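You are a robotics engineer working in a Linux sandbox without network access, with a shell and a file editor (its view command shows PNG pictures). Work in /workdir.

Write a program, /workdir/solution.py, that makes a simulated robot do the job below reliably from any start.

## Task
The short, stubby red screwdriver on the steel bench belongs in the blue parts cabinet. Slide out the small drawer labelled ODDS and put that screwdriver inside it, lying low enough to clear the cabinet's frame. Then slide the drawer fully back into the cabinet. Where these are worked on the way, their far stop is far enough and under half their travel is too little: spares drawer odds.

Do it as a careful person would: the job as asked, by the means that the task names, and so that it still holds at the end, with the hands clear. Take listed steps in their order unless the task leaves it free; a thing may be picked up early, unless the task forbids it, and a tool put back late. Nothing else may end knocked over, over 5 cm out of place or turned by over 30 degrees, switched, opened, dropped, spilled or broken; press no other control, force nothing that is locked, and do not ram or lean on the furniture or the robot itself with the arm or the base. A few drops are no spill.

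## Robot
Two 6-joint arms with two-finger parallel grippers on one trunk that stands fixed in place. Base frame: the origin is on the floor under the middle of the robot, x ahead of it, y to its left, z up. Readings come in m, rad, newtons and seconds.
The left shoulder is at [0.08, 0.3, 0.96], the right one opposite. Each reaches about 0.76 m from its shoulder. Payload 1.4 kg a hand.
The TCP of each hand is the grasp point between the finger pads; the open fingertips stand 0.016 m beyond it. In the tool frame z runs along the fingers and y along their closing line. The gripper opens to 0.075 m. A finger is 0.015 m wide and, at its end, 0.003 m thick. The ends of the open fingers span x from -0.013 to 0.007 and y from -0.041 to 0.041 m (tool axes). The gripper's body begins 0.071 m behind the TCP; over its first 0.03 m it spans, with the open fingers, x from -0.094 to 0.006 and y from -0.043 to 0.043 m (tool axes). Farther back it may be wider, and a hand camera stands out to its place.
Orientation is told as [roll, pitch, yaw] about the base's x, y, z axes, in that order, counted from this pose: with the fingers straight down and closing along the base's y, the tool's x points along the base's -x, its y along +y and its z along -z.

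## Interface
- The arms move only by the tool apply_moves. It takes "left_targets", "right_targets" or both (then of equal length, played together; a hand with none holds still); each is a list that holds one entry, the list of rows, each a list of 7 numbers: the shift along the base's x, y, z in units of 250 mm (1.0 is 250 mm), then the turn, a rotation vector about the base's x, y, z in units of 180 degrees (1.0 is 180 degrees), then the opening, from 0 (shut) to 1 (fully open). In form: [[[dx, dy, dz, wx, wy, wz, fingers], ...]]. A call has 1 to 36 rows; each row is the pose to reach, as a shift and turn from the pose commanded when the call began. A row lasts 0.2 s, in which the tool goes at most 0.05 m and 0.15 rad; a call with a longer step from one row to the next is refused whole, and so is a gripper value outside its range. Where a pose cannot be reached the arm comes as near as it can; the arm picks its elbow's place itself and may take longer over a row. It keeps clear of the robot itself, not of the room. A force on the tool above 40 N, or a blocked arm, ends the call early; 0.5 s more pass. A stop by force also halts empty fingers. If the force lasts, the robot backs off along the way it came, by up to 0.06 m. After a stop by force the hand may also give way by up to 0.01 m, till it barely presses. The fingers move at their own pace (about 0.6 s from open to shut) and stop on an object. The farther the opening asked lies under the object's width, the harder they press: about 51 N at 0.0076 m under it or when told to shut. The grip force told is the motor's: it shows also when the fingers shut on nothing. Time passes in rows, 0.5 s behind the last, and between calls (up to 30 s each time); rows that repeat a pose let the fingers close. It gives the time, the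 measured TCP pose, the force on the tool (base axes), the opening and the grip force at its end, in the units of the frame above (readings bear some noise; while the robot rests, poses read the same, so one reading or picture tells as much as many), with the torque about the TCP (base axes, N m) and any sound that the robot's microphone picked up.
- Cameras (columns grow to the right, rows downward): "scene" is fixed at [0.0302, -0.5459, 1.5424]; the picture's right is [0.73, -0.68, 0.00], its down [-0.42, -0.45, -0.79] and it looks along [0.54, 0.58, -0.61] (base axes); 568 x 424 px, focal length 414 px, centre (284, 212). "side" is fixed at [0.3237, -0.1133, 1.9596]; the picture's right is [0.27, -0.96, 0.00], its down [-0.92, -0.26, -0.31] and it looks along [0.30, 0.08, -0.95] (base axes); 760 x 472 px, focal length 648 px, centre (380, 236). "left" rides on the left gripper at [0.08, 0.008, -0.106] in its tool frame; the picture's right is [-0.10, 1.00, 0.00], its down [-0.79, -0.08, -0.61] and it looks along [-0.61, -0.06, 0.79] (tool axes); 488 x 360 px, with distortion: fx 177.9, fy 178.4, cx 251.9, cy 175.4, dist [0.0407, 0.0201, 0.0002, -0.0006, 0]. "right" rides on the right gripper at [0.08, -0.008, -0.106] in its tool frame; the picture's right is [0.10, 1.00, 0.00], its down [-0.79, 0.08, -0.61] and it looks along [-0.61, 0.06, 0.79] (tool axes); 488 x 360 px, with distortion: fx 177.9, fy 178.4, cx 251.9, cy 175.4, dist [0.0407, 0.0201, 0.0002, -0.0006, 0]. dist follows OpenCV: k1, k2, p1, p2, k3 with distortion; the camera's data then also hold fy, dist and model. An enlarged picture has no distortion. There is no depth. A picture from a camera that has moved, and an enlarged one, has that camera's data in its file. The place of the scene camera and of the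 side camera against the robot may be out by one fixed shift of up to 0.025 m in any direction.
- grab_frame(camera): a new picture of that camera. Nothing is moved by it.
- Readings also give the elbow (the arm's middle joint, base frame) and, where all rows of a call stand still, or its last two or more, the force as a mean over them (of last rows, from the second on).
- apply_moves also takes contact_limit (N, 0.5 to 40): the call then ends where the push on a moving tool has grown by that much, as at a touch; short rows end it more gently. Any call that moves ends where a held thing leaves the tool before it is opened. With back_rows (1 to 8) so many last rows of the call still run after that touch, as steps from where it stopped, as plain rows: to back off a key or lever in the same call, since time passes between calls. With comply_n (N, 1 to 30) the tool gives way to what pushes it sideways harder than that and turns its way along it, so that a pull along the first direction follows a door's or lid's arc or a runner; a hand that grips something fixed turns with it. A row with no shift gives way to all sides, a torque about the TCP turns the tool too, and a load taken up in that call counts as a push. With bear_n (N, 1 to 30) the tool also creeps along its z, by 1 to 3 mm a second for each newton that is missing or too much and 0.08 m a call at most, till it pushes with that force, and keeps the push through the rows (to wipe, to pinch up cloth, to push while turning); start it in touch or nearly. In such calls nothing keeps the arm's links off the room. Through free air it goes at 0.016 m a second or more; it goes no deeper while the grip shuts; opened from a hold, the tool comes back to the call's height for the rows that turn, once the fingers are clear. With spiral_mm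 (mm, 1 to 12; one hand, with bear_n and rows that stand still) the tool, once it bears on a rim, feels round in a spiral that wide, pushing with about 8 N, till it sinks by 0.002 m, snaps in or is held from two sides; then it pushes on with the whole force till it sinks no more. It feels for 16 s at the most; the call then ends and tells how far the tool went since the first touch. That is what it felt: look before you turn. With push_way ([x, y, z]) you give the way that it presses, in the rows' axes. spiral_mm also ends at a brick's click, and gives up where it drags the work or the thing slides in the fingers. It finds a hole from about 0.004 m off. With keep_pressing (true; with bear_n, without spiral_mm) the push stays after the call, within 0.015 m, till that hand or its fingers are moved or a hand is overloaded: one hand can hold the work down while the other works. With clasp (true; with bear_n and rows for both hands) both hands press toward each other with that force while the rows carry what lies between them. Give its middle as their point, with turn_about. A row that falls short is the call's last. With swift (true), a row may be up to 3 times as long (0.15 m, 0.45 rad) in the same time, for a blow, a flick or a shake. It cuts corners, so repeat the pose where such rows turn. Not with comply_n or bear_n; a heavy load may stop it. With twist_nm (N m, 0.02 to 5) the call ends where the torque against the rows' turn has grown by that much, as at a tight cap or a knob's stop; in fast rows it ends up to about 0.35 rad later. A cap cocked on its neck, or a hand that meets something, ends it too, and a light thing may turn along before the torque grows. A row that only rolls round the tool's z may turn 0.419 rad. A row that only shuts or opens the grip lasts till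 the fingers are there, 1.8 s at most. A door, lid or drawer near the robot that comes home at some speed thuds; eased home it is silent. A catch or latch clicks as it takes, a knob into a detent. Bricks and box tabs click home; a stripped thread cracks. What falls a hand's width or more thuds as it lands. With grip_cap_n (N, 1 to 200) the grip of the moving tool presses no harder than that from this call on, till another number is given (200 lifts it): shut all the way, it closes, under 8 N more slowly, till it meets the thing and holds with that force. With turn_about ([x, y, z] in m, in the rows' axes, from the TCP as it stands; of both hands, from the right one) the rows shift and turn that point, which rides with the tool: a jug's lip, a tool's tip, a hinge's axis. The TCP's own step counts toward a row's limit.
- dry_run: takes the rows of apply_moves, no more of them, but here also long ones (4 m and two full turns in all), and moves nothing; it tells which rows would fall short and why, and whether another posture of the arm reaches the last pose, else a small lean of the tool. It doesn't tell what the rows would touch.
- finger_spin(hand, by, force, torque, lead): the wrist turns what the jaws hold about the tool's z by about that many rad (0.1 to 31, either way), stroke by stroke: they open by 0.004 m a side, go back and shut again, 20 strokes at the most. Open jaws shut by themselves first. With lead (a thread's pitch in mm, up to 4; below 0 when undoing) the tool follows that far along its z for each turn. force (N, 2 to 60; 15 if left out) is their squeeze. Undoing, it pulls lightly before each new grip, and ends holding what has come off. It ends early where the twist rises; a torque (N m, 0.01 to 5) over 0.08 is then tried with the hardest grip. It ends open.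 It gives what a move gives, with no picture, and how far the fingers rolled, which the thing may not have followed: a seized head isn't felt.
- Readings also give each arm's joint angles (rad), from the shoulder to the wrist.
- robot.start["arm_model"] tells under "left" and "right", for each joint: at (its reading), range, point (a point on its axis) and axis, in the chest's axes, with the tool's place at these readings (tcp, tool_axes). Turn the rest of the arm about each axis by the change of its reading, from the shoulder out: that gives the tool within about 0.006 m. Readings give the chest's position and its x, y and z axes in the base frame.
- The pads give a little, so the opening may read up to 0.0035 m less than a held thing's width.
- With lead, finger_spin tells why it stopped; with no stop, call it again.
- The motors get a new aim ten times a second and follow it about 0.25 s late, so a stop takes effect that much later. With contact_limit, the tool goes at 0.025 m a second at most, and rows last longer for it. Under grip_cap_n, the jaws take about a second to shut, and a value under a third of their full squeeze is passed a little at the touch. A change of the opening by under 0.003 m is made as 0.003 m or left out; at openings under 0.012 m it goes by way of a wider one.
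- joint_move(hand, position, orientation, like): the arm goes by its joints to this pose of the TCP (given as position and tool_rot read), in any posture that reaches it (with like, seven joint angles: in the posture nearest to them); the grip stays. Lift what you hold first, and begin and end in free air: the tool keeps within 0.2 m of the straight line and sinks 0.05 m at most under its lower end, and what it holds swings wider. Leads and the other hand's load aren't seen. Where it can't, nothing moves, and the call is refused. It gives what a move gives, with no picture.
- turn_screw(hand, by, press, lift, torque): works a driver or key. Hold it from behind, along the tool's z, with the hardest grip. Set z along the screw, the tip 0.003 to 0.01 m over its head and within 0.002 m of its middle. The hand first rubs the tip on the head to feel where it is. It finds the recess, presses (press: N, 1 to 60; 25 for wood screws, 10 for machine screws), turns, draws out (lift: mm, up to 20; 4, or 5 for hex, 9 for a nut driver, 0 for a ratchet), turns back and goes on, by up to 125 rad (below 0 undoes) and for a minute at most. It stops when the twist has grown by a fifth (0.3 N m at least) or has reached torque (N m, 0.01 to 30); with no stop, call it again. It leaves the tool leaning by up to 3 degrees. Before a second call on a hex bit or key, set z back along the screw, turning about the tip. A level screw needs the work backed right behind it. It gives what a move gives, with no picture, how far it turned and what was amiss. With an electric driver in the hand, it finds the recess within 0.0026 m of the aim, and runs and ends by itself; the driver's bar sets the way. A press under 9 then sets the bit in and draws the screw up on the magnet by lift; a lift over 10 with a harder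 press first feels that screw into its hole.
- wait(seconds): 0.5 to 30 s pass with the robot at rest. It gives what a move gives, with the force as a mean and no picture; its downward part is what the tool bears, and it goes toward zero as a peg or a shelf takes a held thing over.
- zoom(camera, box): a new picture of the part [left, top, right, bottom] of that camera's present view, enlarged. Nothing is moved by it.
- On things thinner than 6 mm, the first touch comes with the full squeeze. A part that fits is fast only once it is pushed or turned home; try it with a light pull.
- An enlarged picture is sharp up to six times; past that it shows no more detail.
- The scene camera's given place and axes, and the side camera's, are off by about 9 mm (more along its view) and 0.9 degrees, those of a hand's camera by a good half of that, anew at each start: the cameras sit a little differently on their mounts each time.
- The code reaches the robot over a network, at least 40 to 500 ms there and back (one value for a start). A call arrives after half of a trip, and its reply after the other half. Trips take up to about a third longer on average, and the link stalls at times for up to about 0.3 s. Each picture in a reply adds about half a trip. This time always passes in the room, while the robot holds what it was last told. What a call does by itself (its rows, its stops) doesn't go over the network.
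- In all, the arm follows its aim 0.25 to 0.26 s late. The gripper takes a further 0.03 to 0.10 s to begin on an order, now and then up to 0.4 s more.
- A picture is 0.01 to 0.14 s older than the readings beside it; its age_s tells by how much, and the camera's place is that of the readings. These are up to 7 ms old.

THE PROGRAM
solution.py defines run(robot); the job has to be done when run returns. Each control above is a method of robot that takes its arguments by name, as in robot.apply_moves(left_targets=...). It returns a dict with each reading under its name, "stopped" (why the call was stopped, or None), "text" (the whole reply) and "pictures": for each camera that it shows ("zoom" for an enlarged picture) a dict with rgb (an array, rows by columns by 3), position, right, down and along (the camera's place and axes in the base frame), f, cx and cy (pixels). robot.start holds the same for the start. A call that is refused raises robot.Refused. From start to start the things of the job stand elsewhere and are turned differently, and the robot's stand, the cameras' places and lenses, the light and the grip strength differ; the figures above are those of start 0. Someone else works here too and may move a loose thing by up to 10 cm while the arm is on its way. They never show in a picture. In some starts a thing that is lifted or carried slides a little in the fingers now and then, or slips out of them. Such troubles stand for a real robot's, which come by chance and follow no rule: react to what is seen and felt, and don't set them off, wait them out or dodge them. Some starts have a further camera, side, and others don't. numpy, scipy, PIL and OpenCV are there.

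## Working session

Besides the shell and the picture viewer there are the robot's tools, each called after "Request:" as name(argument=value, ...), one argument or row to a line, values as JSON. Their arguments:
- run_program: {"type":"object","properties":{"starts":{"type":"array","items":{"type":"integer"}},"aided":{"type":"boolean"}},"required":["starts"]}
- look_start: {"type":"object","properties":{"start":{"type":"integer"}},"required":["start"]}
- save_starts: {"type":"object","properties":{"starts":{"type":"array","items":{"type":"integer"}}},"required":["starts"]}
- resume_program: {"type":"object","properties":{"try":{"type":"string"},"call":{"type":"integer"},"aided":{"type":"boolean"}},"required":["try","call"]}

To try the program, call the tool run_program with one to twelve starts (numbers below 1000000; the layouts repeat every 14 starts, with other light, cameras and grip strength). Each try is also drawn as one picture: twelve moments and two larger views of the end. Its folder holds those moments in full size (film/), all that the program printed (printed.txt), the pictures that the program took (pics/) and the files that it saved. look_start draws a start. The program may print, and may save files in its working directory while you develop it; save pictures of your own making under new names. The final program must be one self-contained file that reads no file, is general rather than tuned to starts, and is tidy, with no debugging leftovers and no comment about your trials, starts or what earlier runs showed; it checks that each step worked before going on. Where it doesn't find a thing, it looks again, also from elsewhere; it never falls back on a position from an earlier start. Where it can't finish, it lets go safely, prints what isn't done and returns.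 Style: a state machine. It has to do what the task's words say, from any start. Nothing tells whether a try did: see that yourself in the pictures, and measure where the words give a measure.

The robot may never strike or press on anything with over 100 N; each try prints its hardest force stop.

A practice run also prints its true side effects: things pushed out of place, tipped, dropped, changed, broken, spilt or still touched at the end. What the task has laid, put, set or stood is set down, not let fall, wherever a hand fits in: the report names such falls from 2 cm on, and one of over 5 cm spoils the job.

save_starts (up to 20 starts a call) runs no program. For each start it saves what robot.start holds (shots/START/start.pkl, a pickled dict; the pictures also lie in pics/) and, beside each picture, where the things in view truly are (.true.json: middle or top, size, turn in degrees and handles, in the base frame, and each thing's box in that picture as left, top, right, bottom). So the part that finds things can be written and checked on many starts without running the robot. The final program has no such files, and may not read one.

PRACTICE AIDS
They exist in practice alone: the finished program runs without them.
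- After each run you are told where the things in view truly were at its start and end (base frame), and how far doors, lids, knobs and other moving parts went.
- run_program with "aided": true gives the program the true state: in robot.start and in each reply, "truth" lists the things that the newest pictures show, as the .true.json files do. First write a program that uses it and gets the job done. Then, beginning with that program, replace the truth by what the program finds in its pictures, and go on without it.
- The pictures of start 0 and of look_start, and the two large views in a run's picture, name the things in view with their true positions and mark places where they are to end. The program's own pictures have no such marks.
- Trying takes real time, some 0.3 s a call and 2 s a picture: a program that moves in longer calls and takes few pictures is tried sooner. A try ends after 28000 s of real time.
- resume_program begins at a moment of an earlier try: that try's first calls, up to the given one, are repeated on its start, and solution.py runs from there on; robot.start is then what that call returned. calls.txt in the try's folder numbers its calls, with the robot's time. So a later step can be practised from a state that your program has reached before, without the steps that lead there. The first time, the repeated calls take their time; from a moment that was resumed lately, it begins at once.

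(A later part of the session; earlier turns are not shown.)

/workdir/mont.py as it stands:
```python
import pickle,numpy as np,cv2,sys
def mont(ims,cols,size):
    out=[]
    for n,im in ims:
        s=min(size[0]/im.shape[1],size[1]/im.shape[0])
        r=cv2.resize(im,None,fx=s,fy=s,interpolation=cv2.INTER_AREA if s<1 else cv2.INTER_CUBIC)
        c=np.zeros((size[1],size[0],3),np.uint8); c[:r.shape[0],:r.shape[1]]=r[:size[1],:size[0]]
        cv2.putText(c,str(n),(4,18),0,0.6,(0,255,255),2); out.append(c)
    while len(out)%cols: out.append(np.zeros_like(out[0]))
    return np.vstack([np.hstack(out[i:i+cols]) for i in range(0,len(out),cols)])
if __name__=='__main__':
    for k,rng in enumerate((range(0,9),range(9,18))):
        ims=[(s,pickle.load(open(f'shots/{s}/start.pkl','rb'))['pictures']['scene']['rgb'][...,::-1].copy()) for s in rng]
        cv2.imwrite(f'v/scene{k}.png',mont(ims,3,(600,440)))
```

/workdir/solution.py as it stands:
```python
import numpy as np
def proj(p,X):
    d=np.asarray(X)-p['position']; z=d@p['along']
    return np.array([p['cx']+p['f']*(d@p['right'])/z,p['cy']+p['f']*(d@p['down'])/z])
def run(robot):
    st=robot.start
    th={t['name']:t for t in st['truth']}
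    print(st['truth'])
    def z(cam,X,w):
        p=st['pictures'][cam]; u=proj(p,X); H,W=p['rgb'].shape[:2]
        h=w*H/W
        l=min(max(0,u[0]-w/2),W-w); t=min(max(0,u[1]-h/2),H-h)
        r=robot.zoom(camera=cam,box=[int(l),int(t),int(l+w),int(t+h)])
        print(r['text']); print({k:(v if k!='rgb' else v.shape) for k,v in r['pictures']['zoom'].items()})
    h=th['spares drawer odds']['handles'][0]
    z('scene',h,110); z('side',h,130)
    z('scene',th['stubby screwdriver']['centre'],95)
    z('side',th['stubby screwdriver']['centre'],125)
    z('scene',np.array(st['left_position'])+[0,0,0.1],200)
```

Request:
run_program(
  starts=[9,0],
  aided=true,
)

```text
start 9: the program ran to its end; ended at 3 s after 5 calls; force stops 0; side effects: none; picture: runs/002_start9/film.png
truly, at the start (base frame, m): spares drawer odds middle [0.823, 0.018, 0.984], slid to 0.0 (shut 0.0, open 0.125); stubby screwdriver middle [0.543, 0.072, 0.896], turned -151.0 degrees; cross screwdriver middle [0.491, -0.22, 0.895], turned 20.0 degrees; tool drawer middle [0.488, 0.3, 0.758], slid to 0.0 (shut 0.0, open 0.384); parts drawer middle [0.488, -0.24, 0.758], slid to 0.0 (shut 0.0, open 0.384); rinse nozzle middle [0.5, -0.02, 0.89], turned 132.0 degrees
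truly, at the end (base frame, m): spares drawer odds middle [0.823, 0.018, 0.984], slid to 0.0 (shut 0.0, open 0.125); stubby screwdriver middle [0.543, 0.072, 0.896], turned -151.0 degrees; cross screwdriver middle [0.491, -0.22, 0.895], turned 20.0 degrees; tool drawer middle [0.488, 0.3, 0.758], slid to 0.0 (shut 0.0, open 0.384); parts drawer middle [0.488, -0.24, 0.758], slid to 0.0 (shut 0.0, open 0.384); rinse nozzle middle [0.5, -0.02, 0.89], turned 132.0 degrees
truly, parts that move: spares drawer odds slides from 0 (shut) to 125 (open) mm: 0 at the start, 0 to 0 on the way, 0 at the end; tool drawer slides from 0 (shut) to 384 (open) mm: 0 at the start, 0 to 0 on the way, 0 at the end; parts drawer slides from 0 (shut) to 384 (open) mm: 0 at the start, 0 to 0 on the way, 0 at the end
 [[0.733, 0.018, 0.978]], 'moves': 'slides', 'axis': [-1.0, 0.0, 0.0], 'now': 0.0, 'shut_open': [0.0, 0.125]}, {'name': 'stubby screwdriver', 'centre': [0.543, 0.072, 0.896], 'size': [0.095, 0.036, 0.033], 'yaw': -151.0, 'tilt': 0, 'foot_top_z': [0.88, 0.913], 'handles': [[0.566, 0.085, 0.896]]}, {'name': 'cross screwdriver', 'centre': [0.491, -0.22, 0.895], 'size': [0.204, 0.034, 0.031], 'yaw': 20.0, 'tilt': 0, 'foot_top_z': [0.88, 0.911], 'handles': [[0.438, -0.239, 0.895]]}, {'name': 'tool drawer', 'centre': [0.488, 0.3, 0.758], 'handles': [[0.296, 0.3, 0.775]], 'moves': 'slides', 'axis': [-1.0, 0.0, 0.0], 'now': 0.0, 'shut_open': [0.0, 0.384]}, {'name': 'parts drawer', 'centre': [0.488, -0.24, 0.758], 'handles': [[0.296, -0.24, 0.775]], 'moves': 'slides', 'axis': [-1.0, 0.0, 0.0], 'now': 0.0, 'shut_open': [0.0, 0.384]}, {'name': 'rinse nozzle', 'centre': [0.5, -0.02, 0.89], 'size': [0.016, 0.018, 0.02], 'yaw': 132.0, 'tilt': 0, 'foot_top_z': [0.88, 0.9]}]
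5.16 times; it has an f, cx and cy of its own
{'position': array([ 0.4556, -0.5279,  1.8213]), 'right': array([ 0.9904, -0.1385,  0.    ]), 'down': array([-0.1041, -0.744 , -0.66  ]), 'along': array([ 0.0914,  0.6536, -0.7513]), 'f': 3007.6, 'cx': -304.7, 'cy': -144.3, 'age_s': 0.057, 'rgb': (424, 568, 3)}
5.83 times; it has an f, cx and cy of its own
{'position': array([0.3223, 0.1827, 1.9456]), 'right': array([-0.5745, -0.8185,  0.    ]), 'down': array([-0.7699,  0.5404, -0.3395]), 'along': array([ 0.2779, -0.1951, -0.9406]), 'f': 3778.4, 'cx': 747.1, 'cy': 512.8, 'age_s': 0.04, 'rgb': (472, 760, 3)}
5.97 times; it has an f, cx and cy of its own
{'position': array([ 0.4556, -0.5279,  1.8213]), 'right': array([ 0.9904, -0.1385,  0.    ]), 'down': array([-0.1041, -0.744 , -0.66  ]), 'along': array([ 0.0914,  0.6536, -0.7513]), 'f': 3478.4, 'cx': 275.0, 'cy': -280.7, 'age_s': 0.09, 'rgb': (424, 568, 3)}
6.05 times; it has an f, cx and cy of its own
{'position': array([0.3223, 0.1827, 1.9456]), 'right': array([-0.5745, -0.8185,  0.    ]), 'down': array([-0.7699,  0.5404, -0.3395]), 'along': array([ 0.2779, -0.1951, -0.9406]), 'f': 3923.7, 'cx': 516.2, 'cy': -223.9, 'age_s': 0.073, 'rgb': (472, 760, 3)}
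2.84 times; it has an f, cx and cy of its own
{'position': array([ 0.4556, -0.5279,  1.8213]), 'right': array([ 0.9904, -0.1385,  0.    ]), 'down': array([-0.1041, -0.744 , -0.66  ]), 'along': array([ 0.0914,  0.6536, -0.7513]), 'f': 1654.2, 'cx': 661.7, 'cy': 281.6, 'age_s': 0.077, 'rgb': (424, 568, 3)}

start 0: the program ran to its end; ended at 3 s after 5 calls; force stops 0; side effects: none; picture: runs/002_start0/film.png
truly, at the start (base frame, m): spares drawer odds middle [0.823, -0.183, 0.984], slid to 0.0 (shut 0.0, open 0.125); stubby screwdriver middle [0.565, 0.058, 0.896], turned 152.0 degrees; rinse nozzle middle [0.5, -0.22, 0.89], turned 132.0 degrees; cross screwdriver middle [0.526, -0.42, 0.895], turned 20.0 degrees; parts drawer middle [0.488, -0.44, 0.758], slid to 0.0 (shut 0.0, open 0.384); tool drawer middle [0.488, 0.1, 0.758], slid to 0.0 (shut 0.0, open 0.384)
truly, at the end (base frame, m): spares drawer odds middle [0.823, -0.183, 0.984], slid to 0.0 (shut 0.0, open 0.125); stubby screwdriver middle [0.565, 0.058, 0.896], turned 152.0 degrees; rinse nozzle middle [0.5, -0.22, 0.89], turned 132.0 degrees; cross screwdriver middle [0.526, -0.42, 0.895], turned 20.0 degrees; parts drawer middle [0.488, -0.44, 0.758], slid to 0.0 (shut 0.0, open 0.384); tool drawer middle [0.488, 0.1, 0.758], slid to 0.0 (shut 0.0, open 0.384)
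truly, parts that move: spares drawer odds slides from 0 (shut) to 125 (open) mm: 0 at the start, 0 to 0 on the way, 0 at the end; parts drawer slides from 0 (shut) to 384 (open) mm: 0 at the start, 0 to 0 on the way, 0 at the end; tool drawer slides from 0 (shut) to 384 (open) mm: 0 at the start, 0 to 0 on the way, 0 at the end
.733, -0.183, 0.978]], 'moves': 'slides', 'axis': [-1.0, 0.0, 0.0], 'now': 0.0, 'shut_open': [0.0, 0.125]}, {'name': 'stubby screwdriver', 'centre': [0.565, 0.058, 0.896], 'size': [0.095, 0.036, 0.033], 'yaw': 152.0, 'tilt': 0, 'foot_top_z': [0.88, 0.913], 'handles': [[0.588, 0.046, 0.896]]}, {'name': 'rinse nozzle', 'centre': [0.5, -0.22, 0.89], 'size': [0.016, 0.018, 0.02], 'yaw': 132.0, 'tilt': 0, 'foot_top_z': [0.88, 0.9]}, {'name': 'cross screwdriver', 'centre': [0.526, -0.42, 0.895], 'size': [0.204, 0.034, 0.031], 'yaw': 20.0, 'tilt': 0, 'foot_top_z': [0.88, 0.911], 'handles': [[0.473, -0.439, 0.895]]}, {'name': 'parts drawer', 'centre': [0.488, -0.44, 0.758], 'handles': [[0.296, -0.44, 0.775]], 'moves': 'slides', 'axis': [-1.0, 0.0, 0.0], 'now': 0.0, 'shut_open': [0.0, 0.384]}, {'name': 'tool drawer', 'centre': [0.488, 0.1, 0.758], 'handles': [[0.296, 0.1, 0.775]], 'moves': 'slides', 'axis': [-1.0, 0.0, 0.0], 'now': 0.0, 'shut_open': [0.0, 0.384]}]
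5.16 times; it has an f, cx and cy of its own
{'position': array([ 0.0302, -0.5459,  1.5424]), 'right': array([ 0.7311, -0.6823,  0.    ]), 'down': array([-0.4156, -0.4453, -0.7931]), 'along': array([ 0.5411,  0.5798, -0.6091]), 'f': 2136.2, 'cx': -320.1, 'cy': 227.5, 'age_s': 0.13, 'rgb': (424, 568, 3)}
5.85 times; it has an f, cx and cy of its own
{'position': array([ 0.3237, -0.1133,  1.9596]), 'right': array([ 0.2701, -0.9628,  0.    ]), 'down': array([-0.9159, -0.2569, -0.3083]), 'along': array([ 0.2968,  0.0833, -0.9513]), 'f': 3790.7, 'cx': -257.2, 'cy': 434.8, 'age_s': 0.132, 'rgb': (472, 760, 3)}
5.97 times; it has an f, cx and cy of its own
{'position': array([ 0.0302, -0.5459,  1.5424]), 'right': array([ 0.7311, -0.6823,  0.    ]), 'down': array([-0.4156, -0.4453, -0.7931]), 'along': array([ 0.5411,  0.5798, -0.6091]), 'f': 2470.5, 'cx': 334.8, 'cy': 161.2, 'age_s': 0.117, 'rgb': (424, 568, 3)}
6.08 times; it has an f, cx and cy of its own
{'position': array([ 0.3237, -0.1133,  1.9596]), 'right': array([ 0.2701, -0.9628,  0.    ]), 'down': array([-0.9159, -0.2569, -0.3083]), 'along': array([ 0.2968,  0.0833, -0.9513]), 'f': 3942.3, 'cx': 741.8, 'cy': 14.1, 'age_s': 0.136, 'rgb': (472, 760, 3)}
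2.84 times; it has an f, cx and cy of its own
{'position': array([ 0.0302, -0.5459,  1.5424]), 'right': array([ 0.7311, -0.6823,  0.    ]), 'down': array([-0.4156, -0.4453, -0.7931]), 'along': array([ 0.5411,  0.5798, -0.6091]), 'f': 1174.9, 'cx': 741.2, 'cy': 278.7, 'age_s': 0.128, 'rgb': (424, 568, 3)}
```

```bash
cd /workdir; ls -R runs | head -70; cat runs/002_start9/calls.txt; python3 -c "
import cv2,glob
from mont import mont
fs=sorted(glob.glob('runs/002_start9/pics/*zoom*.png'))+sorted(glob.glob('runs/002_start0/pics/*zoom*.png'))
cv2.imwrite('v/a.png',mont([(i,cv2.imread(f)) for i,f in enumerate(fs) if i!=7],3,(600,430)))"
```

```text
runs:
002_start0
002_start9

runs/002_start0:
calls.txt
film
film.png
pics
printed.txt
solution.py

runs/002_start0/film:
00_0s.png
01_0s.png
02_0s.png
03_0s.png
04_0s.png
05_0s.png
06_3s.png
07_3s.png
08_3s.png
09_3s.png
10_3s.png
11_3s.png

runs/002_start0/pics:
000_left.json
000_left.png
000_right.json
000_right.png
000_scene.json
000_scene.png
000_side.json
000_side.png
001_zoom.json
001_zoom.png
002_zoom.json
002_zoom.png
003_zoom.json
003_zoom.png
004_zoom.json
004_zoom.png
005_zoom.json
005_zoom.png

runs/002_start9:
calls.txt
film
film.png
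pics
printed.txt
solution.py

runs/002_start9/film:
00_0s.png
01_0s.png
02_0s.png
03_0s.png
04_0s.png
05_0s.png
06_3s.png
07_3s.png
08_3s.png
09_3s.png
10_3s.png
11_3s.png

runs/002_start9/pics:
000_left.json
1 0.2 s zoom
2 0.8 s zoom
3 1.3 s zoom
4 1.9 s zoom
5 2.4 s zoom
```

View /workdir/v/a.png

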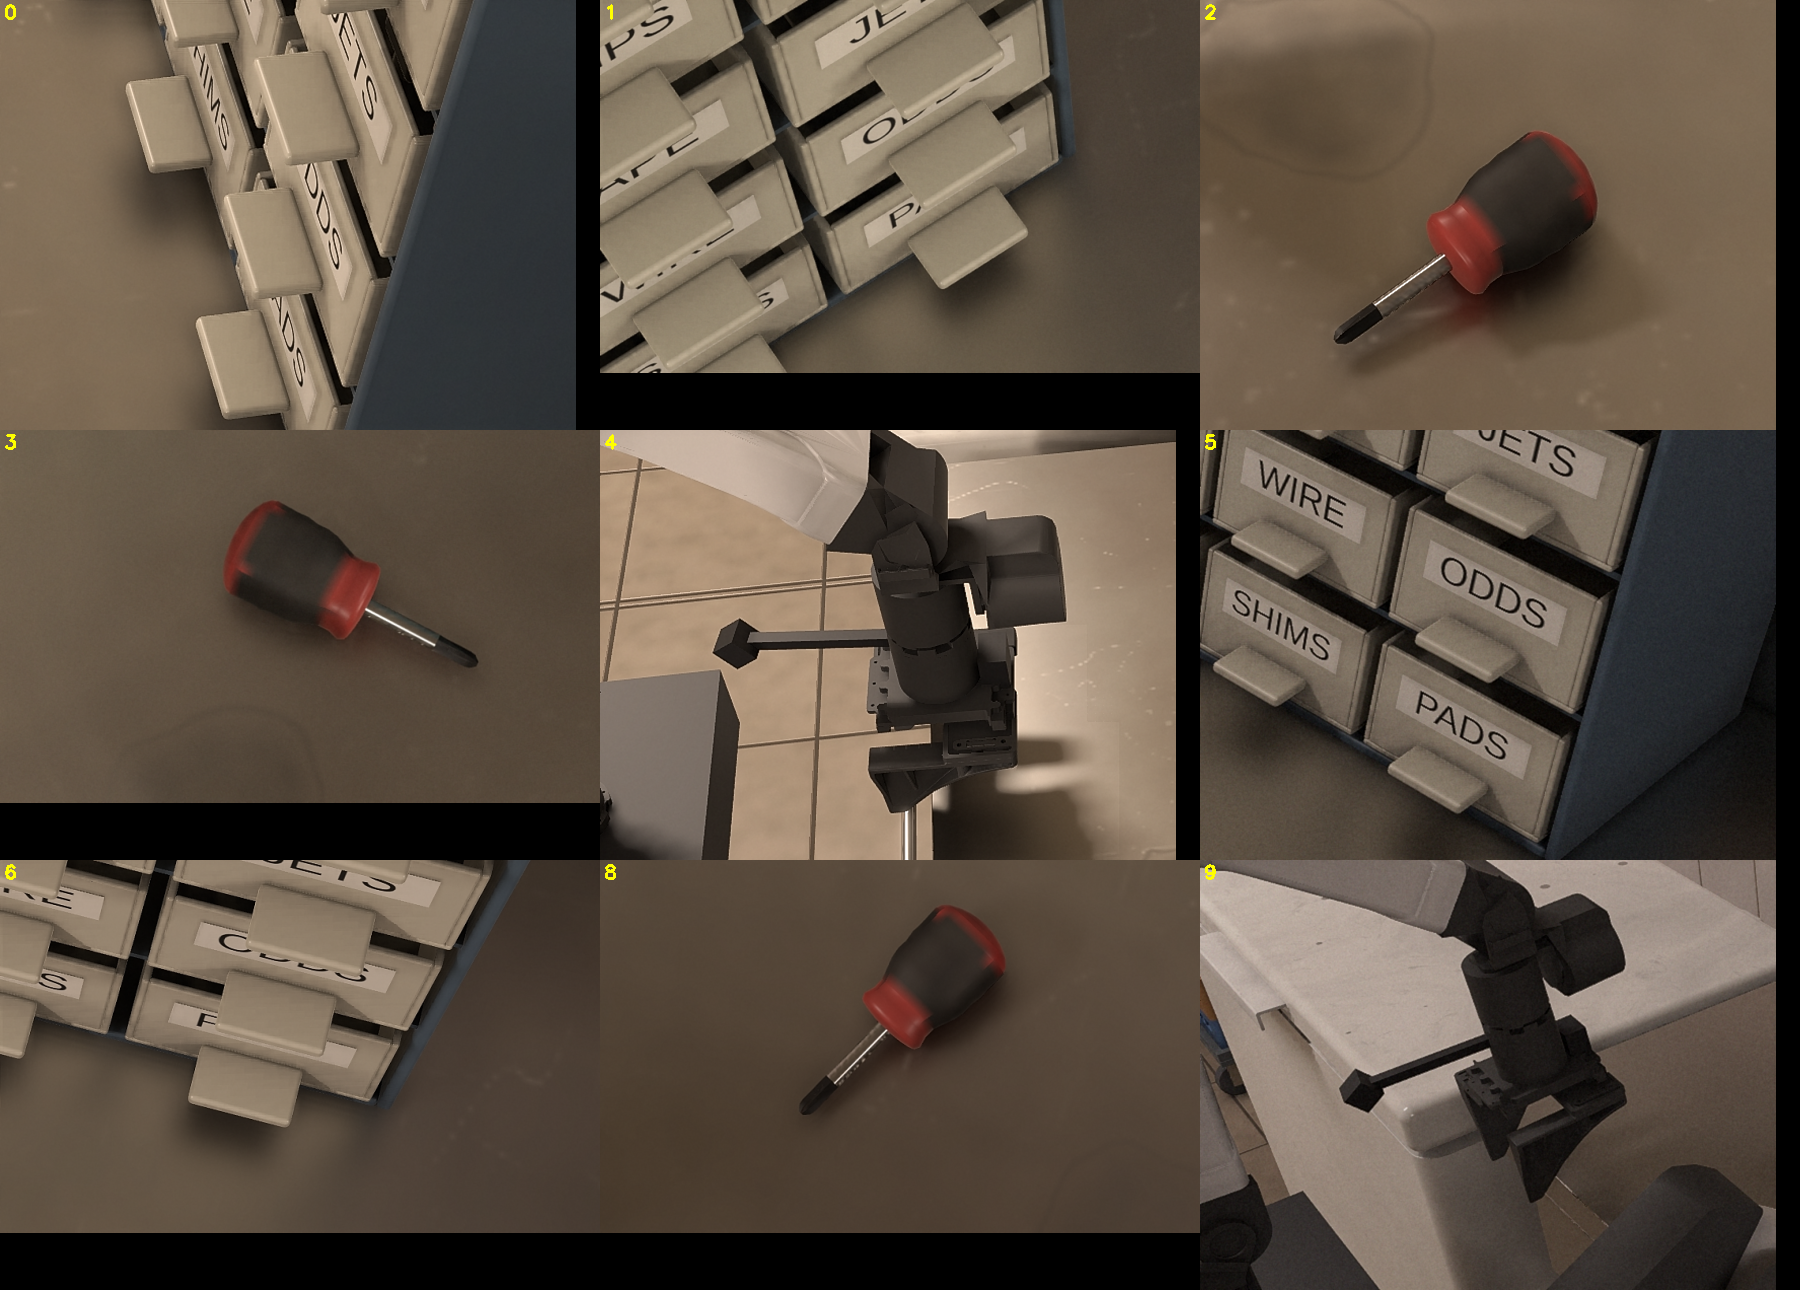

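```bash
cd /workdir; cat > lib0.py <<'E'
import numpy as np, cv2, time
from scipy.spatial.transform import Rotation as Rot
np.set_printoptions(precision=4,suppress=True,linewidth=150)
R0=np.diag([-1.,1.,-1.])
def rv(v): return Rot.from_rotvec(v).as_matrix()
def logR(R): return Rot.from_matrix(R).as_rotvec()
def rpy2R(r): return Rot.from_euler('xyz',r).as_matrix()@R0
def R2rpy(R): return Rot.from_matrix(R@R0.T).as_euler('xyz')
def unit(v):
    v=np.asarray(v,float); return v/np.linalg.norm(v)
def frame(z,x):
    z=unit(z); x=np.asarray(x,float); x=unit(x-z*(x@z)); return np.column_stack([x,np.cross(z,x),z])
def tiltR(yaw,tilt,roll=0):
    return rv([0,0,np.radians(yaw)])@rv([0,-np.radians(tilt),0])@R0@rv([0,0,np.radians(roll)])
def proj(p,X):
    d=np.asarray(X)-p['position']; z=d@p['along']
    return np.stack([p['cx']+p['f']*(d@p['right'])/z,p['cy']+p.get('fy',p['f'])*(d@p['down'])/z],-1)
class Kin:
    def __init__(s,m,chest):
        s.at=np.array(m['at']); s.rng=np.array(m['range']); s.pt=np.array(m['point'])+chest; s.ax=np.array(m['axis'])
        s.tcp=np.array(m['tcp'])+chest; s.R=np.array(m['tool_axes']).T
    def fk(s,q):
        R=np.eye(3); t=np.zeros(3)
        for i in range(7):
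            if i==2: continue
            Ri=rv(unit(s.ax[i])*(q[i]-s.at[i])); t=t+R@(s.pt[i]-Ri@s.pt[i]); R=R@Ri
        return R@s.tcp+t,R@s.R
class Bot:
    def __init__(s,robot):
        s.r=robot; s.last=robot.start; s.grip={'left':1.,'right':1.}
    def pose(s,h): return np.array(s.last[h+'_position']),rpy2R(s.last[h+'_tool_rot'])
    def step(s,h,dp,dw=(0,0,0),g=None,v=0.04,w=0.13,hold=0,**kw):
        dp=np.array(dp,float); dw=np.array(dw,float)
        if g is not None: s.grip[h]=g
        n=max(1,int(np.ceil(max(np.linalg.norm(dp)/v,np.linalg.norm(dw)/w))))
        k=int(np.ceil((n+hold)/36)); n=int(np.ceil(n/k))
        for j in range(k):
            rows=[list(dp/k*(i+1)/n/0.25)+list(dw/k*(i+1)/n/np.pi)+[s.grip[h]] for i in range(n)]
            if j==k-1: rows+=[rows[-1]]*hold
            s.last=s.r.apply_moves(**{h+'_targets':[[[float(x) for x in r] for r in rows]]},**kw)
            if s.last['stopped']: print('STOP',s.last['stopped']); break
        return s.last
    def goto(s,h,p,R,g=None,**kw):
        p0,R_=s.pose(h); r=s.step(h,np.array(p)-p0,logR(R@R_.T),g,**kw); s.rep(h,p,R); return r
    def rep(s,h,p=None,R=None):
        p1,R1=s.pose(h); L=s.last
        print('t',L['t'],h,p1,'err',None if p is None else (p1-p)*1000,None if R is None else np.degrees(logR(R1@R.T)).round(1),'F',L[h+'_force'],'q',L[h+'_joint angles'],'w',L[h+'_gripper_width'])
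    def zoomat(s,cam,X,w):
        p=s.r.start['pictures'][cam]; u=proj(p,X); H,W=p['rgb'].shape[:2]; h=w*H/W
        l=min(max(0,u[0]-w/2),W-w); t=min(max(0,u[1]-h/2),H-h)
        return s.r.zoom(camera=cam,box=[int(l),int(t),int(l+w),int(t+h)])
E
cat > ex1.py <<'E'
def run(robot):
    b=Bot(robot); th={t['name']:t for t in robot.start['truth']}
    H=np.array(th['spares drawer odds']['handles'][0])
    h='right'
    p,R=b.pose(h)
    r=b.goto(h,p+[0,0,0.15],R); print(r['text']); print(list(r['pictures']))
    b.goto(h,[0.53,H[1]+0.1,1.15],tiltR(10,55))
    robot.zoom(camera=h,box=[122,90,366,270])
    b.goto(h,[0.6,H[1]+0.05,1.08],tiltR(10,60))
    robot.zoom(camera=h,box=[122,90,366,270])
    b.goto(h,[0.6,H[1],1.02],frame([1,0,0],[0,1,0]))
    b.goto(h,H+[-0.06,0,0],frame([1,0,0],[0,1,0]),g=0.5)
    b.goto(h,H+[-0.06,0,0],frame([1,0,0],[0,1,0]),g=0.5)
    robot.zoom(camera=h,box=[122,90,366,270])
    robot.zoom(camera=h,box=[122,180,366,360])
    b.zoomat('scene',H+[-0.1,0,0],200)
    b.zoomat('side',H+[-0.12,0,0],280)
    r=robot.grab_frame(camera=h); print(r['text'], r.keys())
E
cat lib0.py ex1.py > solution.py
```

```text
(no output)
```

Request:
run_program(
  starts=[0],
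  aided=true,
)

```text
start 0: the program ran to its end; ended at 15 s after 13 calls; force stops 0; side effects: none; picture: runs/003_start0/film.png
truly, at the start (base frame, m): spares drawer odds middle [0.823, -0.183, 0.984], slid to 0.0 (shut 0.0, open 0.125); stubby screwdriver middle [0.565, 0.058, 0.896], turned 152.0 degrees; rinse nozzle middle [0.5, -0.22, 0.89], turned 132.0 degrees; cross screwdriver middle [0.526, -0.42, 0.895], turned 20.0 degrees; parts drawer middle [0.488, -0.44, 0.758], slid to 0.0 (shut 0.0, open 0.384); tool drawer middle [0.488, 0.1, 0.758], slid to 0.0 (shut 0.0, open 0.384)
truly, at the end (base frame, m): spares drawer odds middle [0.823, -0.183, 0.984], slid to 0.0 (shut 0.0, open 0.125); stubby screwdriver middle [0.565, 0.058, 0.896], turned 152.0 degrees; wash arm jet middle [0.779, -0.164, 1.05], turned -90.0 degrees; spares drawer pads middle [0.823, -0.183, 0.909], slid to 0.0 (shut 0.0, open 0.125); spares drawer jets middle [0.823, -0.183, 1.059], slid to -0.0 (shut 0.0, open 0.125); wash arm jet middle [0.826, -0.162, 1.05], turned -91.0 degrees; spares drawer wire middle [0.823, -0.077, 0.984], slid to 0.0 (shut 0.0, open 0.125); rinse nozzle middle [0.5, -0.22, 0.89], turned 132.0 degrees; spares drawer shims middle [0.823, -0.077, 0.909], slid to 0.0 (shut 0.0, open 0.125); spares drawer tape middle [0.823, -0.077, 1.059], slid to 0.0 (shut 0.0, open 0.125); spares drawer seals middle [0.823, -0.183, 1.134], slid to 0.0 (shut 0.0, open 0.125); spares drawer lamps middle [0.823, -0.077, 1.134], slid to 0.0 (shut 0.0, open 0.125); spares drawer rivets middle [0.823, 0.028, 0.984], slid to 0.0 (shut 0.0, open 0.125); spares drawer corks middle [0.823, 0.028, 0.909], slid to 0.0 (shut 0.0, open 0.125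); spares drawer clips middle [0.823, -0.183, 1.209], slid to 0.0 (shut 0.0, open 0.125); spares drawer ties middle [0.823, 0.028, 1.059], slid to 0.0 (shut 0.0, open 0.125)
truly, parts that move: spares drawer odds slides from 0 (shut) to 125 (open) mm: 0 at the start, 0 to 0 on the way, 0 at the end; parts drawer slides from 0 (shut) to 384 (open) mm: 0 at the start, 0 to 0 on the way, 0 at the end; tool drawer slides from 0 (shut) to 384 (open) mm: 0 at the start, 0 to 0 on the way, 0 at the end; spares drawer lamps slides from 0 (shut) to 125 (open) mm: 0 at the start, 0 to 0 on the way, 0 at the end; spares drawer o-rings slides from 0 (shut) to 125 (open) mm: 0 at the start, 0 to 0 on the way, 0 at the end; spares drawer tape slides from 0 (shut) to 125 (open) mm: 0 at the start, 0 to 0 on the way, 0 at the end; spares drawer seals slides from 0 (shut) to 125 (open) mm: 0 at the start, 0 to 0 on the way, 0 at the end; spares drawer clips slides from 0 (shut) to 125 (open) mm: 0 at the start, 0 to 0 on the way, 0 at the end
t 1.6 right [ 0.3038 -0.3023  1.0311] err [-2.   0.2 -3.3] [-0.   0.2  0.1] F [-3.9, -0.7, -4.5] q [-0.003, 0.08, 0.0, 1.539, 1.525, 1.578, -0.007] w 0.0751
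t: 1.6
left_position: [0.3027, 0.3004, 0.8932]
left_tool_rot: [0.009, 0.009, -0.01]
left_force: [-0.3, -0.3, -0.3]
left_moment: [-0.02, -0.06, -0.02]
left_gripper_width: 0.0751
left_gripper_force: 0.0
left_joint angles: [0.005, 0.124, 0.0, 2.047, 0.979, 1.58, -0.005]
left_elbow: [0.113, 0.2999, 1.2222]
right_position: [0.3038, -0.3023, 1.0311]
right_tool_rot: [-0.007, 0.004, 0.003]
right_force: [-3.9, -0.7, -4.5]
right_moment: [0.01, -0.07, 0.04]
right_gripper_width: 0.0751
right_gripper_force: 0.1
right_joint angles: [-0.003, 0.08, 0.0, 1.539, 1.525, 1.578, -0.007]
right_elbow: [0.1008, -0.2999, 1.2231]
right joints allow a turn about the tool's z of: [2.094, -2.094]
chest position: [0.0001, -0.0001, 0.9601]
chest axes: [[1.0, 0.0, 0.0], [0.0, 1.0, 0.0], [0.0, 0.0, 1.0]]
[]
t 4.2 right [ 0.5281 -0.0844  1.1524] err [-1.9 -1.4  2.4] [ 0.4  0.4 -0. ] F [-8.1, -5.8, -7.6] q [0.497, 0.449, 0.0, 0.819, 0.944, 1.829, 0.199] w 0.0751
t 6.3 right [ 0.6011 -0.1333  1.0915] err [ 1.1 -0.3 11.5] [ 0.1 -1.4 -0.6] F [-5.0, -2.5, -1.9] q [0.337, 0.429, 0.0, 1.199, 0.449, 1.723, 0.08] w 0.0751
t 10.2 right [ 0.603  -0.1817  1.0151] err [ 3.   1.3 -4.9] [-0.8 -0.8  1. ] F [1.6, -0.3, 3.0] q [0.187, 0.463, 0.0, 2.166, -1.072, 1.74, 1.553] w 0.0751
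t 11.6 right [ 0.6713 -0.1795  0.9763] err [-1.7  3.5 -1.7] [ 0.4 -0.3  0.1] F [-6.8, -0.8, 2.0] q [0.169, 0.749, 0.0, 1.85, -1.033, 1.738, 1.576] w 0.0381
t 12.7 right [ 0.6736 -0.185   0.9744] err [ 0.6 -2.  -3.6] [ 0.1  0.4 -0.1] F [-1.4, 0.4, -1.0] q [0.159, 0.749, 0.0, 1.843, -1.014, 1.731, 1.574] w 0.0381
taken dict_keys(['stopped', 'text', 'taken', 'truth', 'pictures'])
```

```bash
cd /workdir; ls runs/003_start0/pics | grep png; cat > m.py <<'E'
import cv2,glob,sys
from mont import mont
# usage: m.py dir cols w h [idx...]
d=sys.argv[1]; fs=sorted(glob.glob(d+'/pics/*.png'))
fs=[f for f in fs if not f.split('/')[-1].startswith('000')]
if len(sys.argv)>5: fs=[f for f in fs if int(f.split('/')[-1][:3]) in map(int,sys.argv[5:])]
cv2.imwrite('v/a.png',mont([(f.split('/')[-1][:-4],cv2.imread(f)) for f in fs],int(sys.argv[2]),(int(sys.argv[3]),int(sys.argv[4]))))
E
python3 m.py runs/003_start0 3 600 440
```

```text
000_left.png
000_right.png
000_scene.png
000_side.png
003_zoom.png
006_zoom.png
011_zoom.png
012_zoom.png
013_zoom.png
014_zoom.png
015_right.png
```

View /workdir/v/a.png

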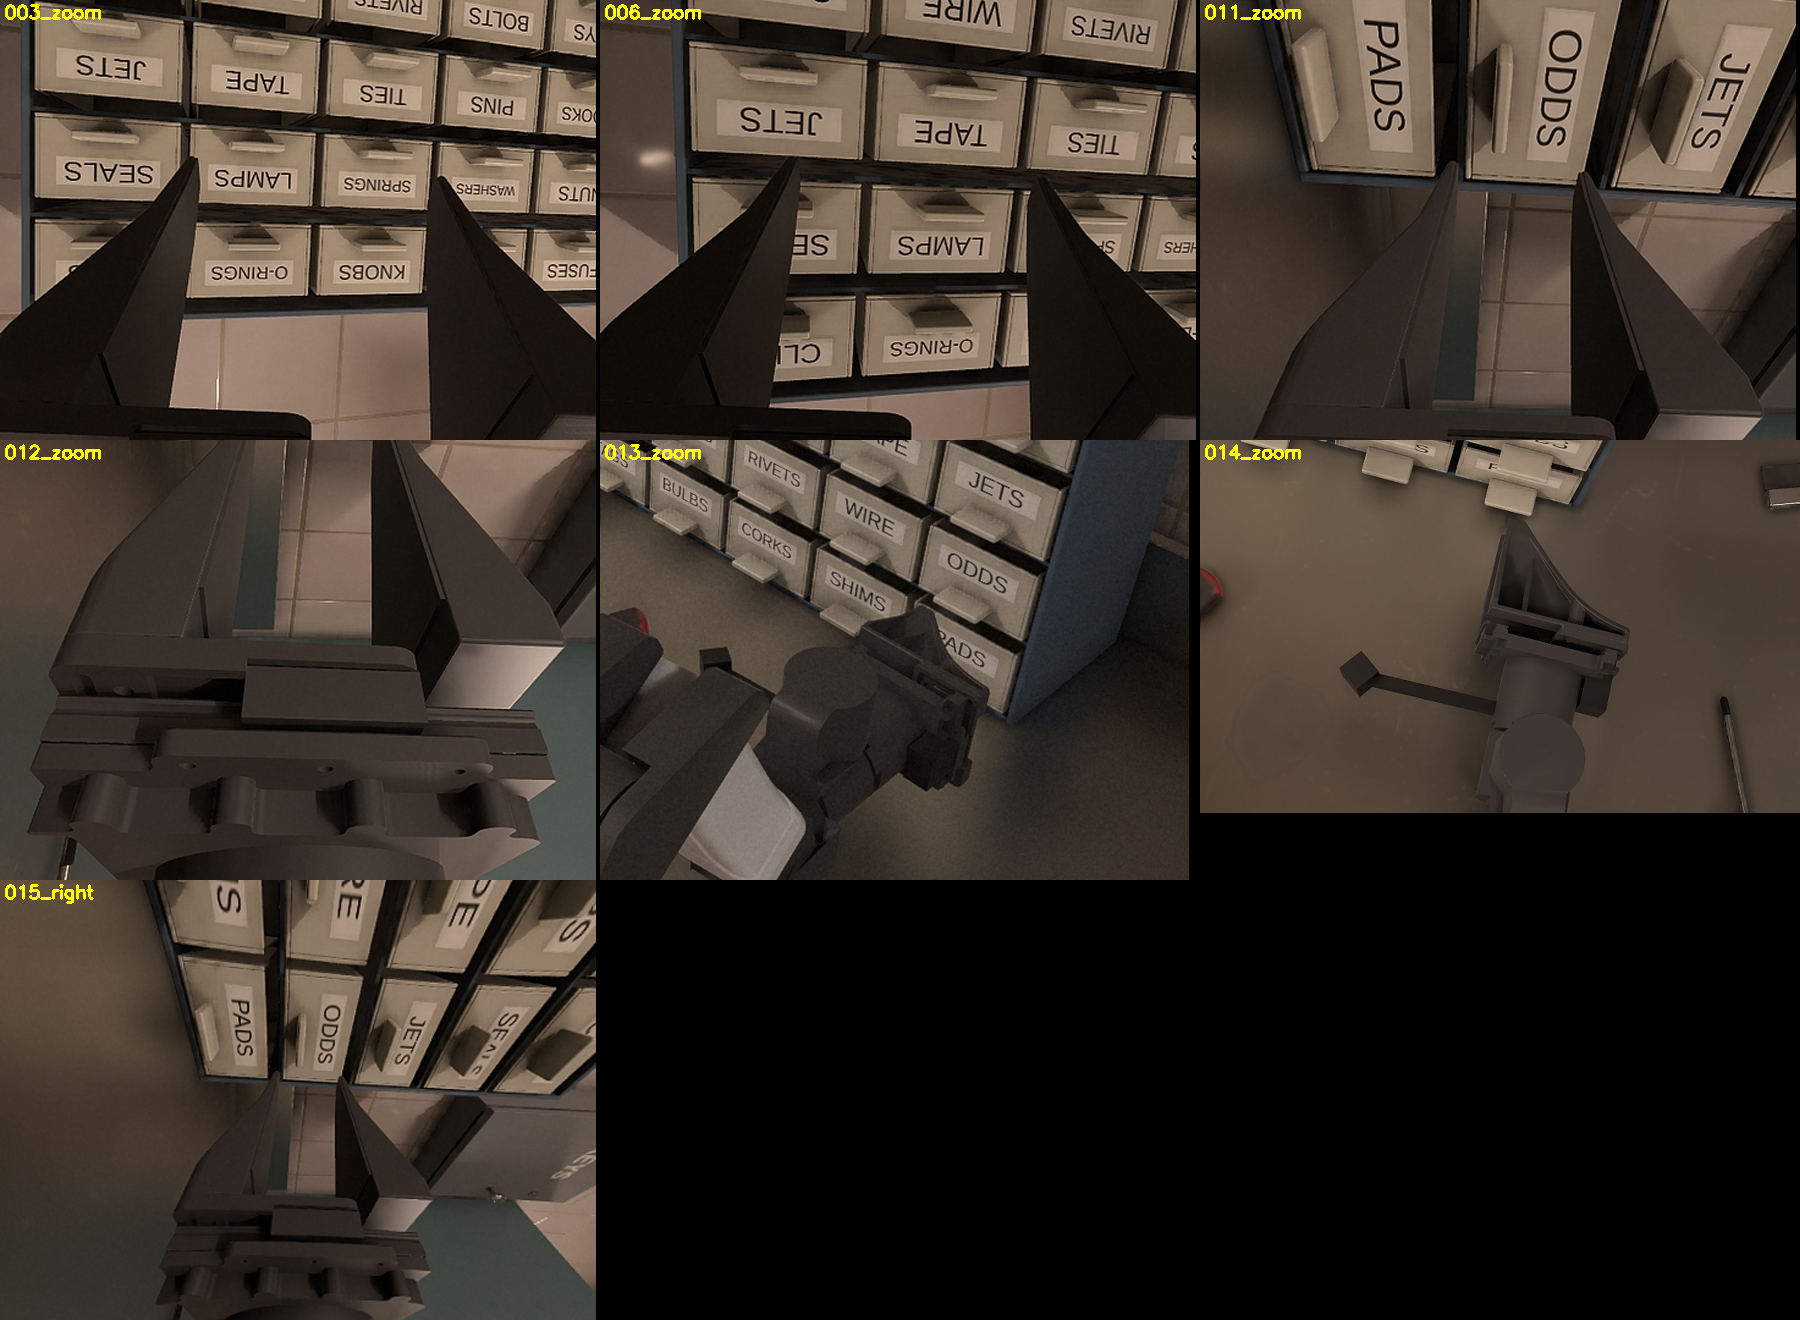

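```bash
cd /workdir; cat > u.py <<'E'
import json,cv2,numpy as np
from lib0 import *
def load(f):
    p=json.load(open(f[:-4]+'.json'))
    p={k:(np.array(v) if isinstance(v,list) else v) for k,v in p.items()}
    p['rgb']=cv2.imread(f)[...,::-1].copy(); return p
def rectify(p,o,ex,ey,w,h,s):
    X=np.array([o,o+ex*w,o+ex*w+ey*h,o+ey*h]); uv=proj(p,X).astype('f4')
    Hm=cv2.getPerspectiveTransform(np.float32([[0,0],[w*s,0],[w*s,h*s],[0,h*s]]),uv)
    return cv2.warpPerspective(p['rgb'],Hm,(int(w*s),int(h*s)),flags=cv2.INTER_CUBIC|cv2.WARP_INVERSE_MAP)
def save(n,im): cv2.imwrite('v/'+n+'.png',im[...,::-1] if im.ndim==3 else im)
E
python3 -c "
from u import *
for n in ('003_zoom','006_zoom','011_zoom'):
    p=load('runs/003_start0/pics/'+n+'.png'); print({k:v for k,v in p.items() if k!='rgb'})
from PIL import ImageFont,features; print(features.check('freetype2'), ImageFont.load_default(20))
p=load('runs/003_start0/pics/003_zoom.png')
g=cv2.cvtColor(p['rgb'],cv2.COLOR_RGB2LAB)
im=np.hstack([cv2.normalize(g[...,i],None,0,255,cv2.NORM_MINMAX) for i in range(3)])
save('a',im)
"
```

```text
{'position': array([ 0.3984, -0.1145,  1.1476]), 'right': array([-0.2277,  0.9711, -0.0713]), 'down': array([-0.0563,  0.0599,  0.9966]), 'along': array([0.9721, 0.231 , 0.0411]), 'f': 360.6, 'cx': 258.5, 'cy': 170.8, 'age_s': 0.109}
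{'position': array([ 0.4726, -0.1632,  1.0714]), 'right': array([-0.2071,  0.9743, -0.0884]), 'down': array([-0.1708,  0.053 ,  0.9839]), 'along': array([0.9633, 0.2189, 0.1555]), 'f': 360.6, 'cx': 258.5, 'cy': 170.8, 'age_s': 0.13}
{'position': array([ 0.567 , -0.105 ,  0.9663]), 'right': array([0.0068, 0.0961, 0.9953]), 'down': array([-0.6137, -0.7854,  0.0799]), 'along': array([ 0.7895, -0.6114,  0.0536]), 'f': 360.6, 'cx': 258.5, 'cy': 170.8, 'age_s': 0.124}
True <PIL.ImageFont.FreeTypeFont object at 0x7f2690b45010>
```

View /workdir/v/a.png

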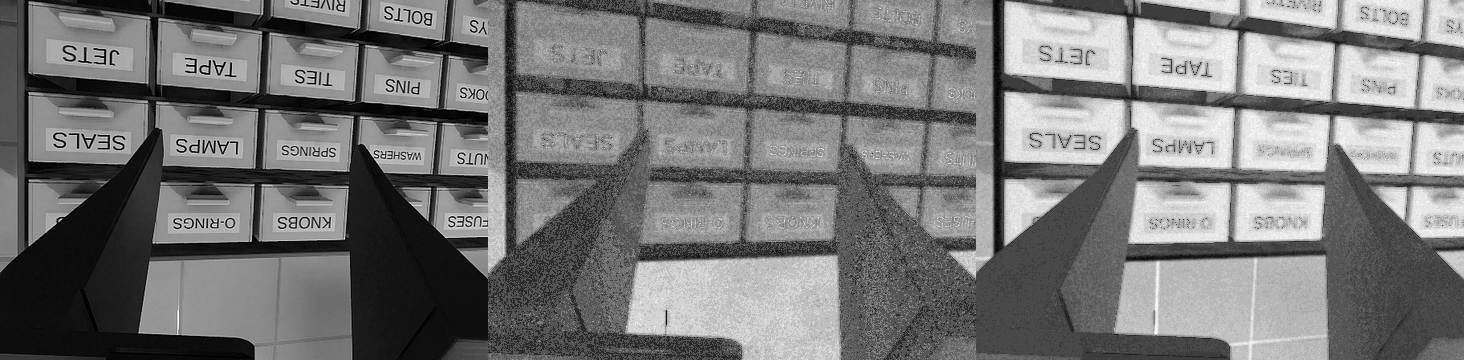

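```bash
cd /workdir; cat > meas1.py <<'E'
from u import *
p=load('runs/003_start0/pics/003_zoom.png')
g=cv2.cvtColor(p['rgb'],cv2.COLOR_RGB2GRAY).astype('f4')
# approx label centres (col from right, row from bottom)
pts={(0,2):(91,54),(1,2):(212,67),(2,2):(314,78),(3,2):(402,86),(1,3):(206,146),(2,3):(309,151),(1,4):(203,222),(2,4):(309,222),(3,1):(410,17)}
A=np.float32([[ -c*105.5,-r*75] for c,r in pts]); B=np.float32(list(pts.values()))
H,_=cv2.findHomography(A,B)
s=3
T=np.array([[1/s,0,-400],[0,1/s,-350],[0,0,1]])
for it in range(3):
    im=cv2.warpPerspective(g,H@T,(480*s,310*s),flags=cv2.INTER_CUBIC|cv2.WARP_INVERSE_MAP)
    im=cv2.GaussianBlur(im,(0,0),1.5)
    N=[]
    for (c,r) in pts:
        u=int((-c*105.5+400)*s); v=int((-r*75+350)*s)
        pa=im[v-18*s:v+19*s,u-44*s:u+45*s]
        py=np.diff(np.percentile(pa[:,14*s:-14*s],80,axis=1)); px=np.diff(np.percentile(pa[10*s:-10*s],90,axis=0))
        t=np.argmax(py[3*s:11*s])+3*s; b=np.argmin(py[25*s:32*s])+25*s
        l=np.argmax(px[3*s:12*s])+3*s; rr=np.argmin(px[76*s:85*s])+76*s
        if it==2: print(c,r,(rr-l)/s,(b-t)/s,((l+rr)/2+.5)/s-44,((t+b)/2+.5)/s-18)
        N.append([u-44*s+(l+rr)/2+.5,v-18*s+(t+b)/2+.5])
    B=cv2.perspectiveTransform(np.float32([N]),H@T)[0]; H,_=cv2.findHomography(A,B)
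K=np.array([[p['f'],0,p['cx']],[0,p['f'],p['cy']],[0,0,1]])
X=np.float64([[0,c*0.1055,r*.075] for c,r in pts])
ok,r,t=cv2.solvePnP(X,B.astype(float),K,None,flags=cv2.SOLVEPNP_SQPNP); r,t=cv2.solvePnPRefineLM(X,B.astype(float),K,None,r,t)
R=cv2.Rodrigues(r)[0]; print('cam pos rel',-R.T@t.ravel(), 'rot err',np.degrees(logR(R.T@np.array([p['right'],p['down'],p['along']]))))
print(np.abs(cv2.projectPoints(X,r,t,K,None)[0][:,0]-B).max())
T=np.array([[1/7,0,-170],[0,1/7,-200],[0,0,1]])
im=cv2.warpPerspective(p['rgb'],H@T,(240*7,110*7),flags=cv2.INTER_CUBIC|cv2.WARP_INVERSE_MAP)
im=np.clip(im*1.5,0,255).astype('u1')
for x in range(-170,70,10):
    cv2.line(im,((x+170)*7,0),((x+170)*7,14),(0,255,0)); cv2.putText(im,str(x),((x+170)*7-10,28),0,0.4,(0,255,0))
for y in range(-200,-90,5):
    cv2.line(im,(0,(y+200)*7),(14,(y+200)*7),(0,255,0)); cv2.putText(im,str(y+150),(16,(y+200)*7+4),0,0.4,(0,255,0))
save('a',im)
E
python3 meas1.py
```

```text
0 2 70.33333333333333 20.0 0.0 -0.16666666666666785
1 2 70.66666666666667 20.0 0.1666666666666643 -0.16666666666666785
2 2 70.33333333333333 20.0 0.0 0.16666666666666785
3 2 70.66666666666667 20.0 0.1666666666666643 -0.16666666666666785
1 3 70.66666666666667 20.0 0.1666666666666643 -0.16666666666666785
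2 3 70.33333333333333 19.666666666666668 0.0 0.0
1 4 70.66666666666667 20.333333333333332 0.1666666666666643 0.0
2 4 70.33333333333333 20.0 0.0 -0.16666666666666785
3 1 70.33333333333333 20.0 0.3333333333333357 -0.16666666666666785
cam pos rel [-0.3512  0.0674  0.2195] rot err [ 1.737  -1.7121  1.194 ]
0.4913825130676628
```

View /workdir/v/a.png

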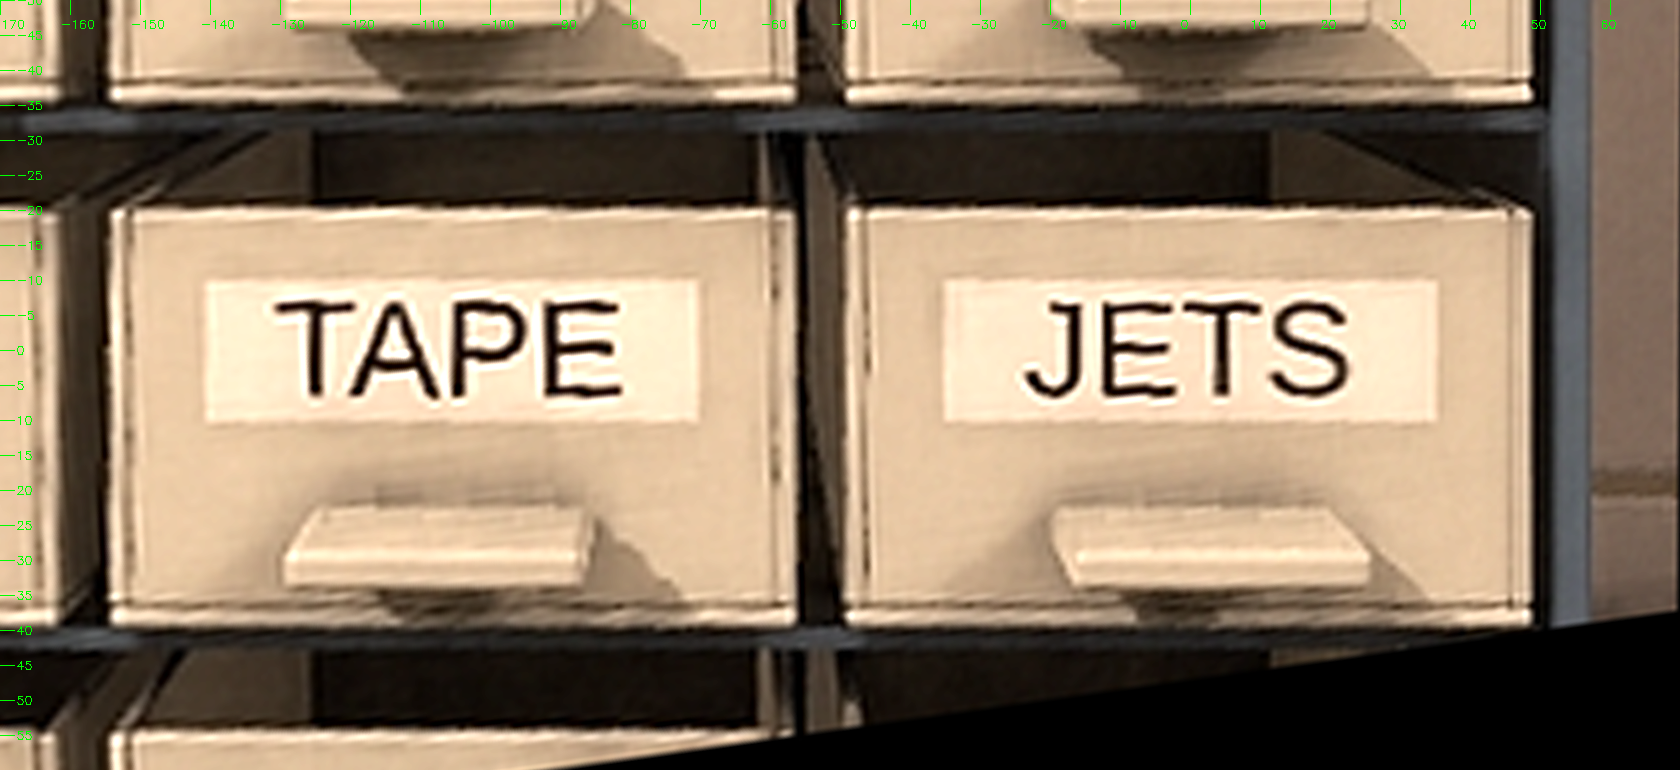

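```bash
cd /workdir; cat > meas2.py <<'E'
from u import *
p=load('runs/003_start0/pics/014_zoom.png')
im=rectify(p,np.array([0.78,-0.05,0.995]),np.array([0,-1.,0]),np.array([-1.,0,0]),0.27,0.3,3000)
im=np.clip(im*2.5,0,255).astype('u1')
for i in range(0,30):
    cv2.line(im,(i*30,0),(i*30,900),(0,160,0) if i%5==0 else (90,110,90)); cv2.line(im,(0,i*30),(900,i*30),(0,160,0) if i%5==0 else (90,110,90))
p=load('runs/003_start0/pics/003_zoom.png')
# plane tool x=0.006, nominal camera
def camtool(p):
    q=dict(p); q['position']=np.array([0.08,-0.008,-0.106]); 
    R=rpy2R([-0.007,0,0.002]); s=json.load(open('start0/pics/000_right.json'))
    for k in('right','down','along'): q[k]=R.T@np.array(s[k])
    q['position']=R.T@(np.array(s['position'])-[0.3058,-0.3025,0.8844]); return q
q=camtool(p); print(q['position'],q['right'],q['down'],q['along'])
ims=[]
for n in ('003','011'):
    q=camtool(load(f'runs/003_start0/pics/{n}_zoom.png'))
    i2=rectify(q,np.array([0.005,-0.08,0.02]),np.array([0,1.,0]),np.array([0,0,-1.]),0.16,0.09,5000)
    i2=np.clip((i2/255.)**0.5*350,0,255).astype('u1')
    for i in range(0,30):
        cv2.line(i2,(i*50,0),(i*50,900),(0,160,0) if i==8 else (90,110,90)); cv2.line(i2,(0,i*50),(900,i*50),(0,160,0) if i==2 else (90,110,90))
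    ims.append(i2)
i2=np.vstack(ims)
h=min(len(im),len(i2))
save('a',np.hstack([im[:h],i2[:h]]))
E
python3 meas2.py
```

```text
[ 0.0801 -0.0073 -0.1052] [0.096  0.9954 0.0001] [-0.7874  0.076  -0.6118] [-0.609   0.0586  0.791 ]
```

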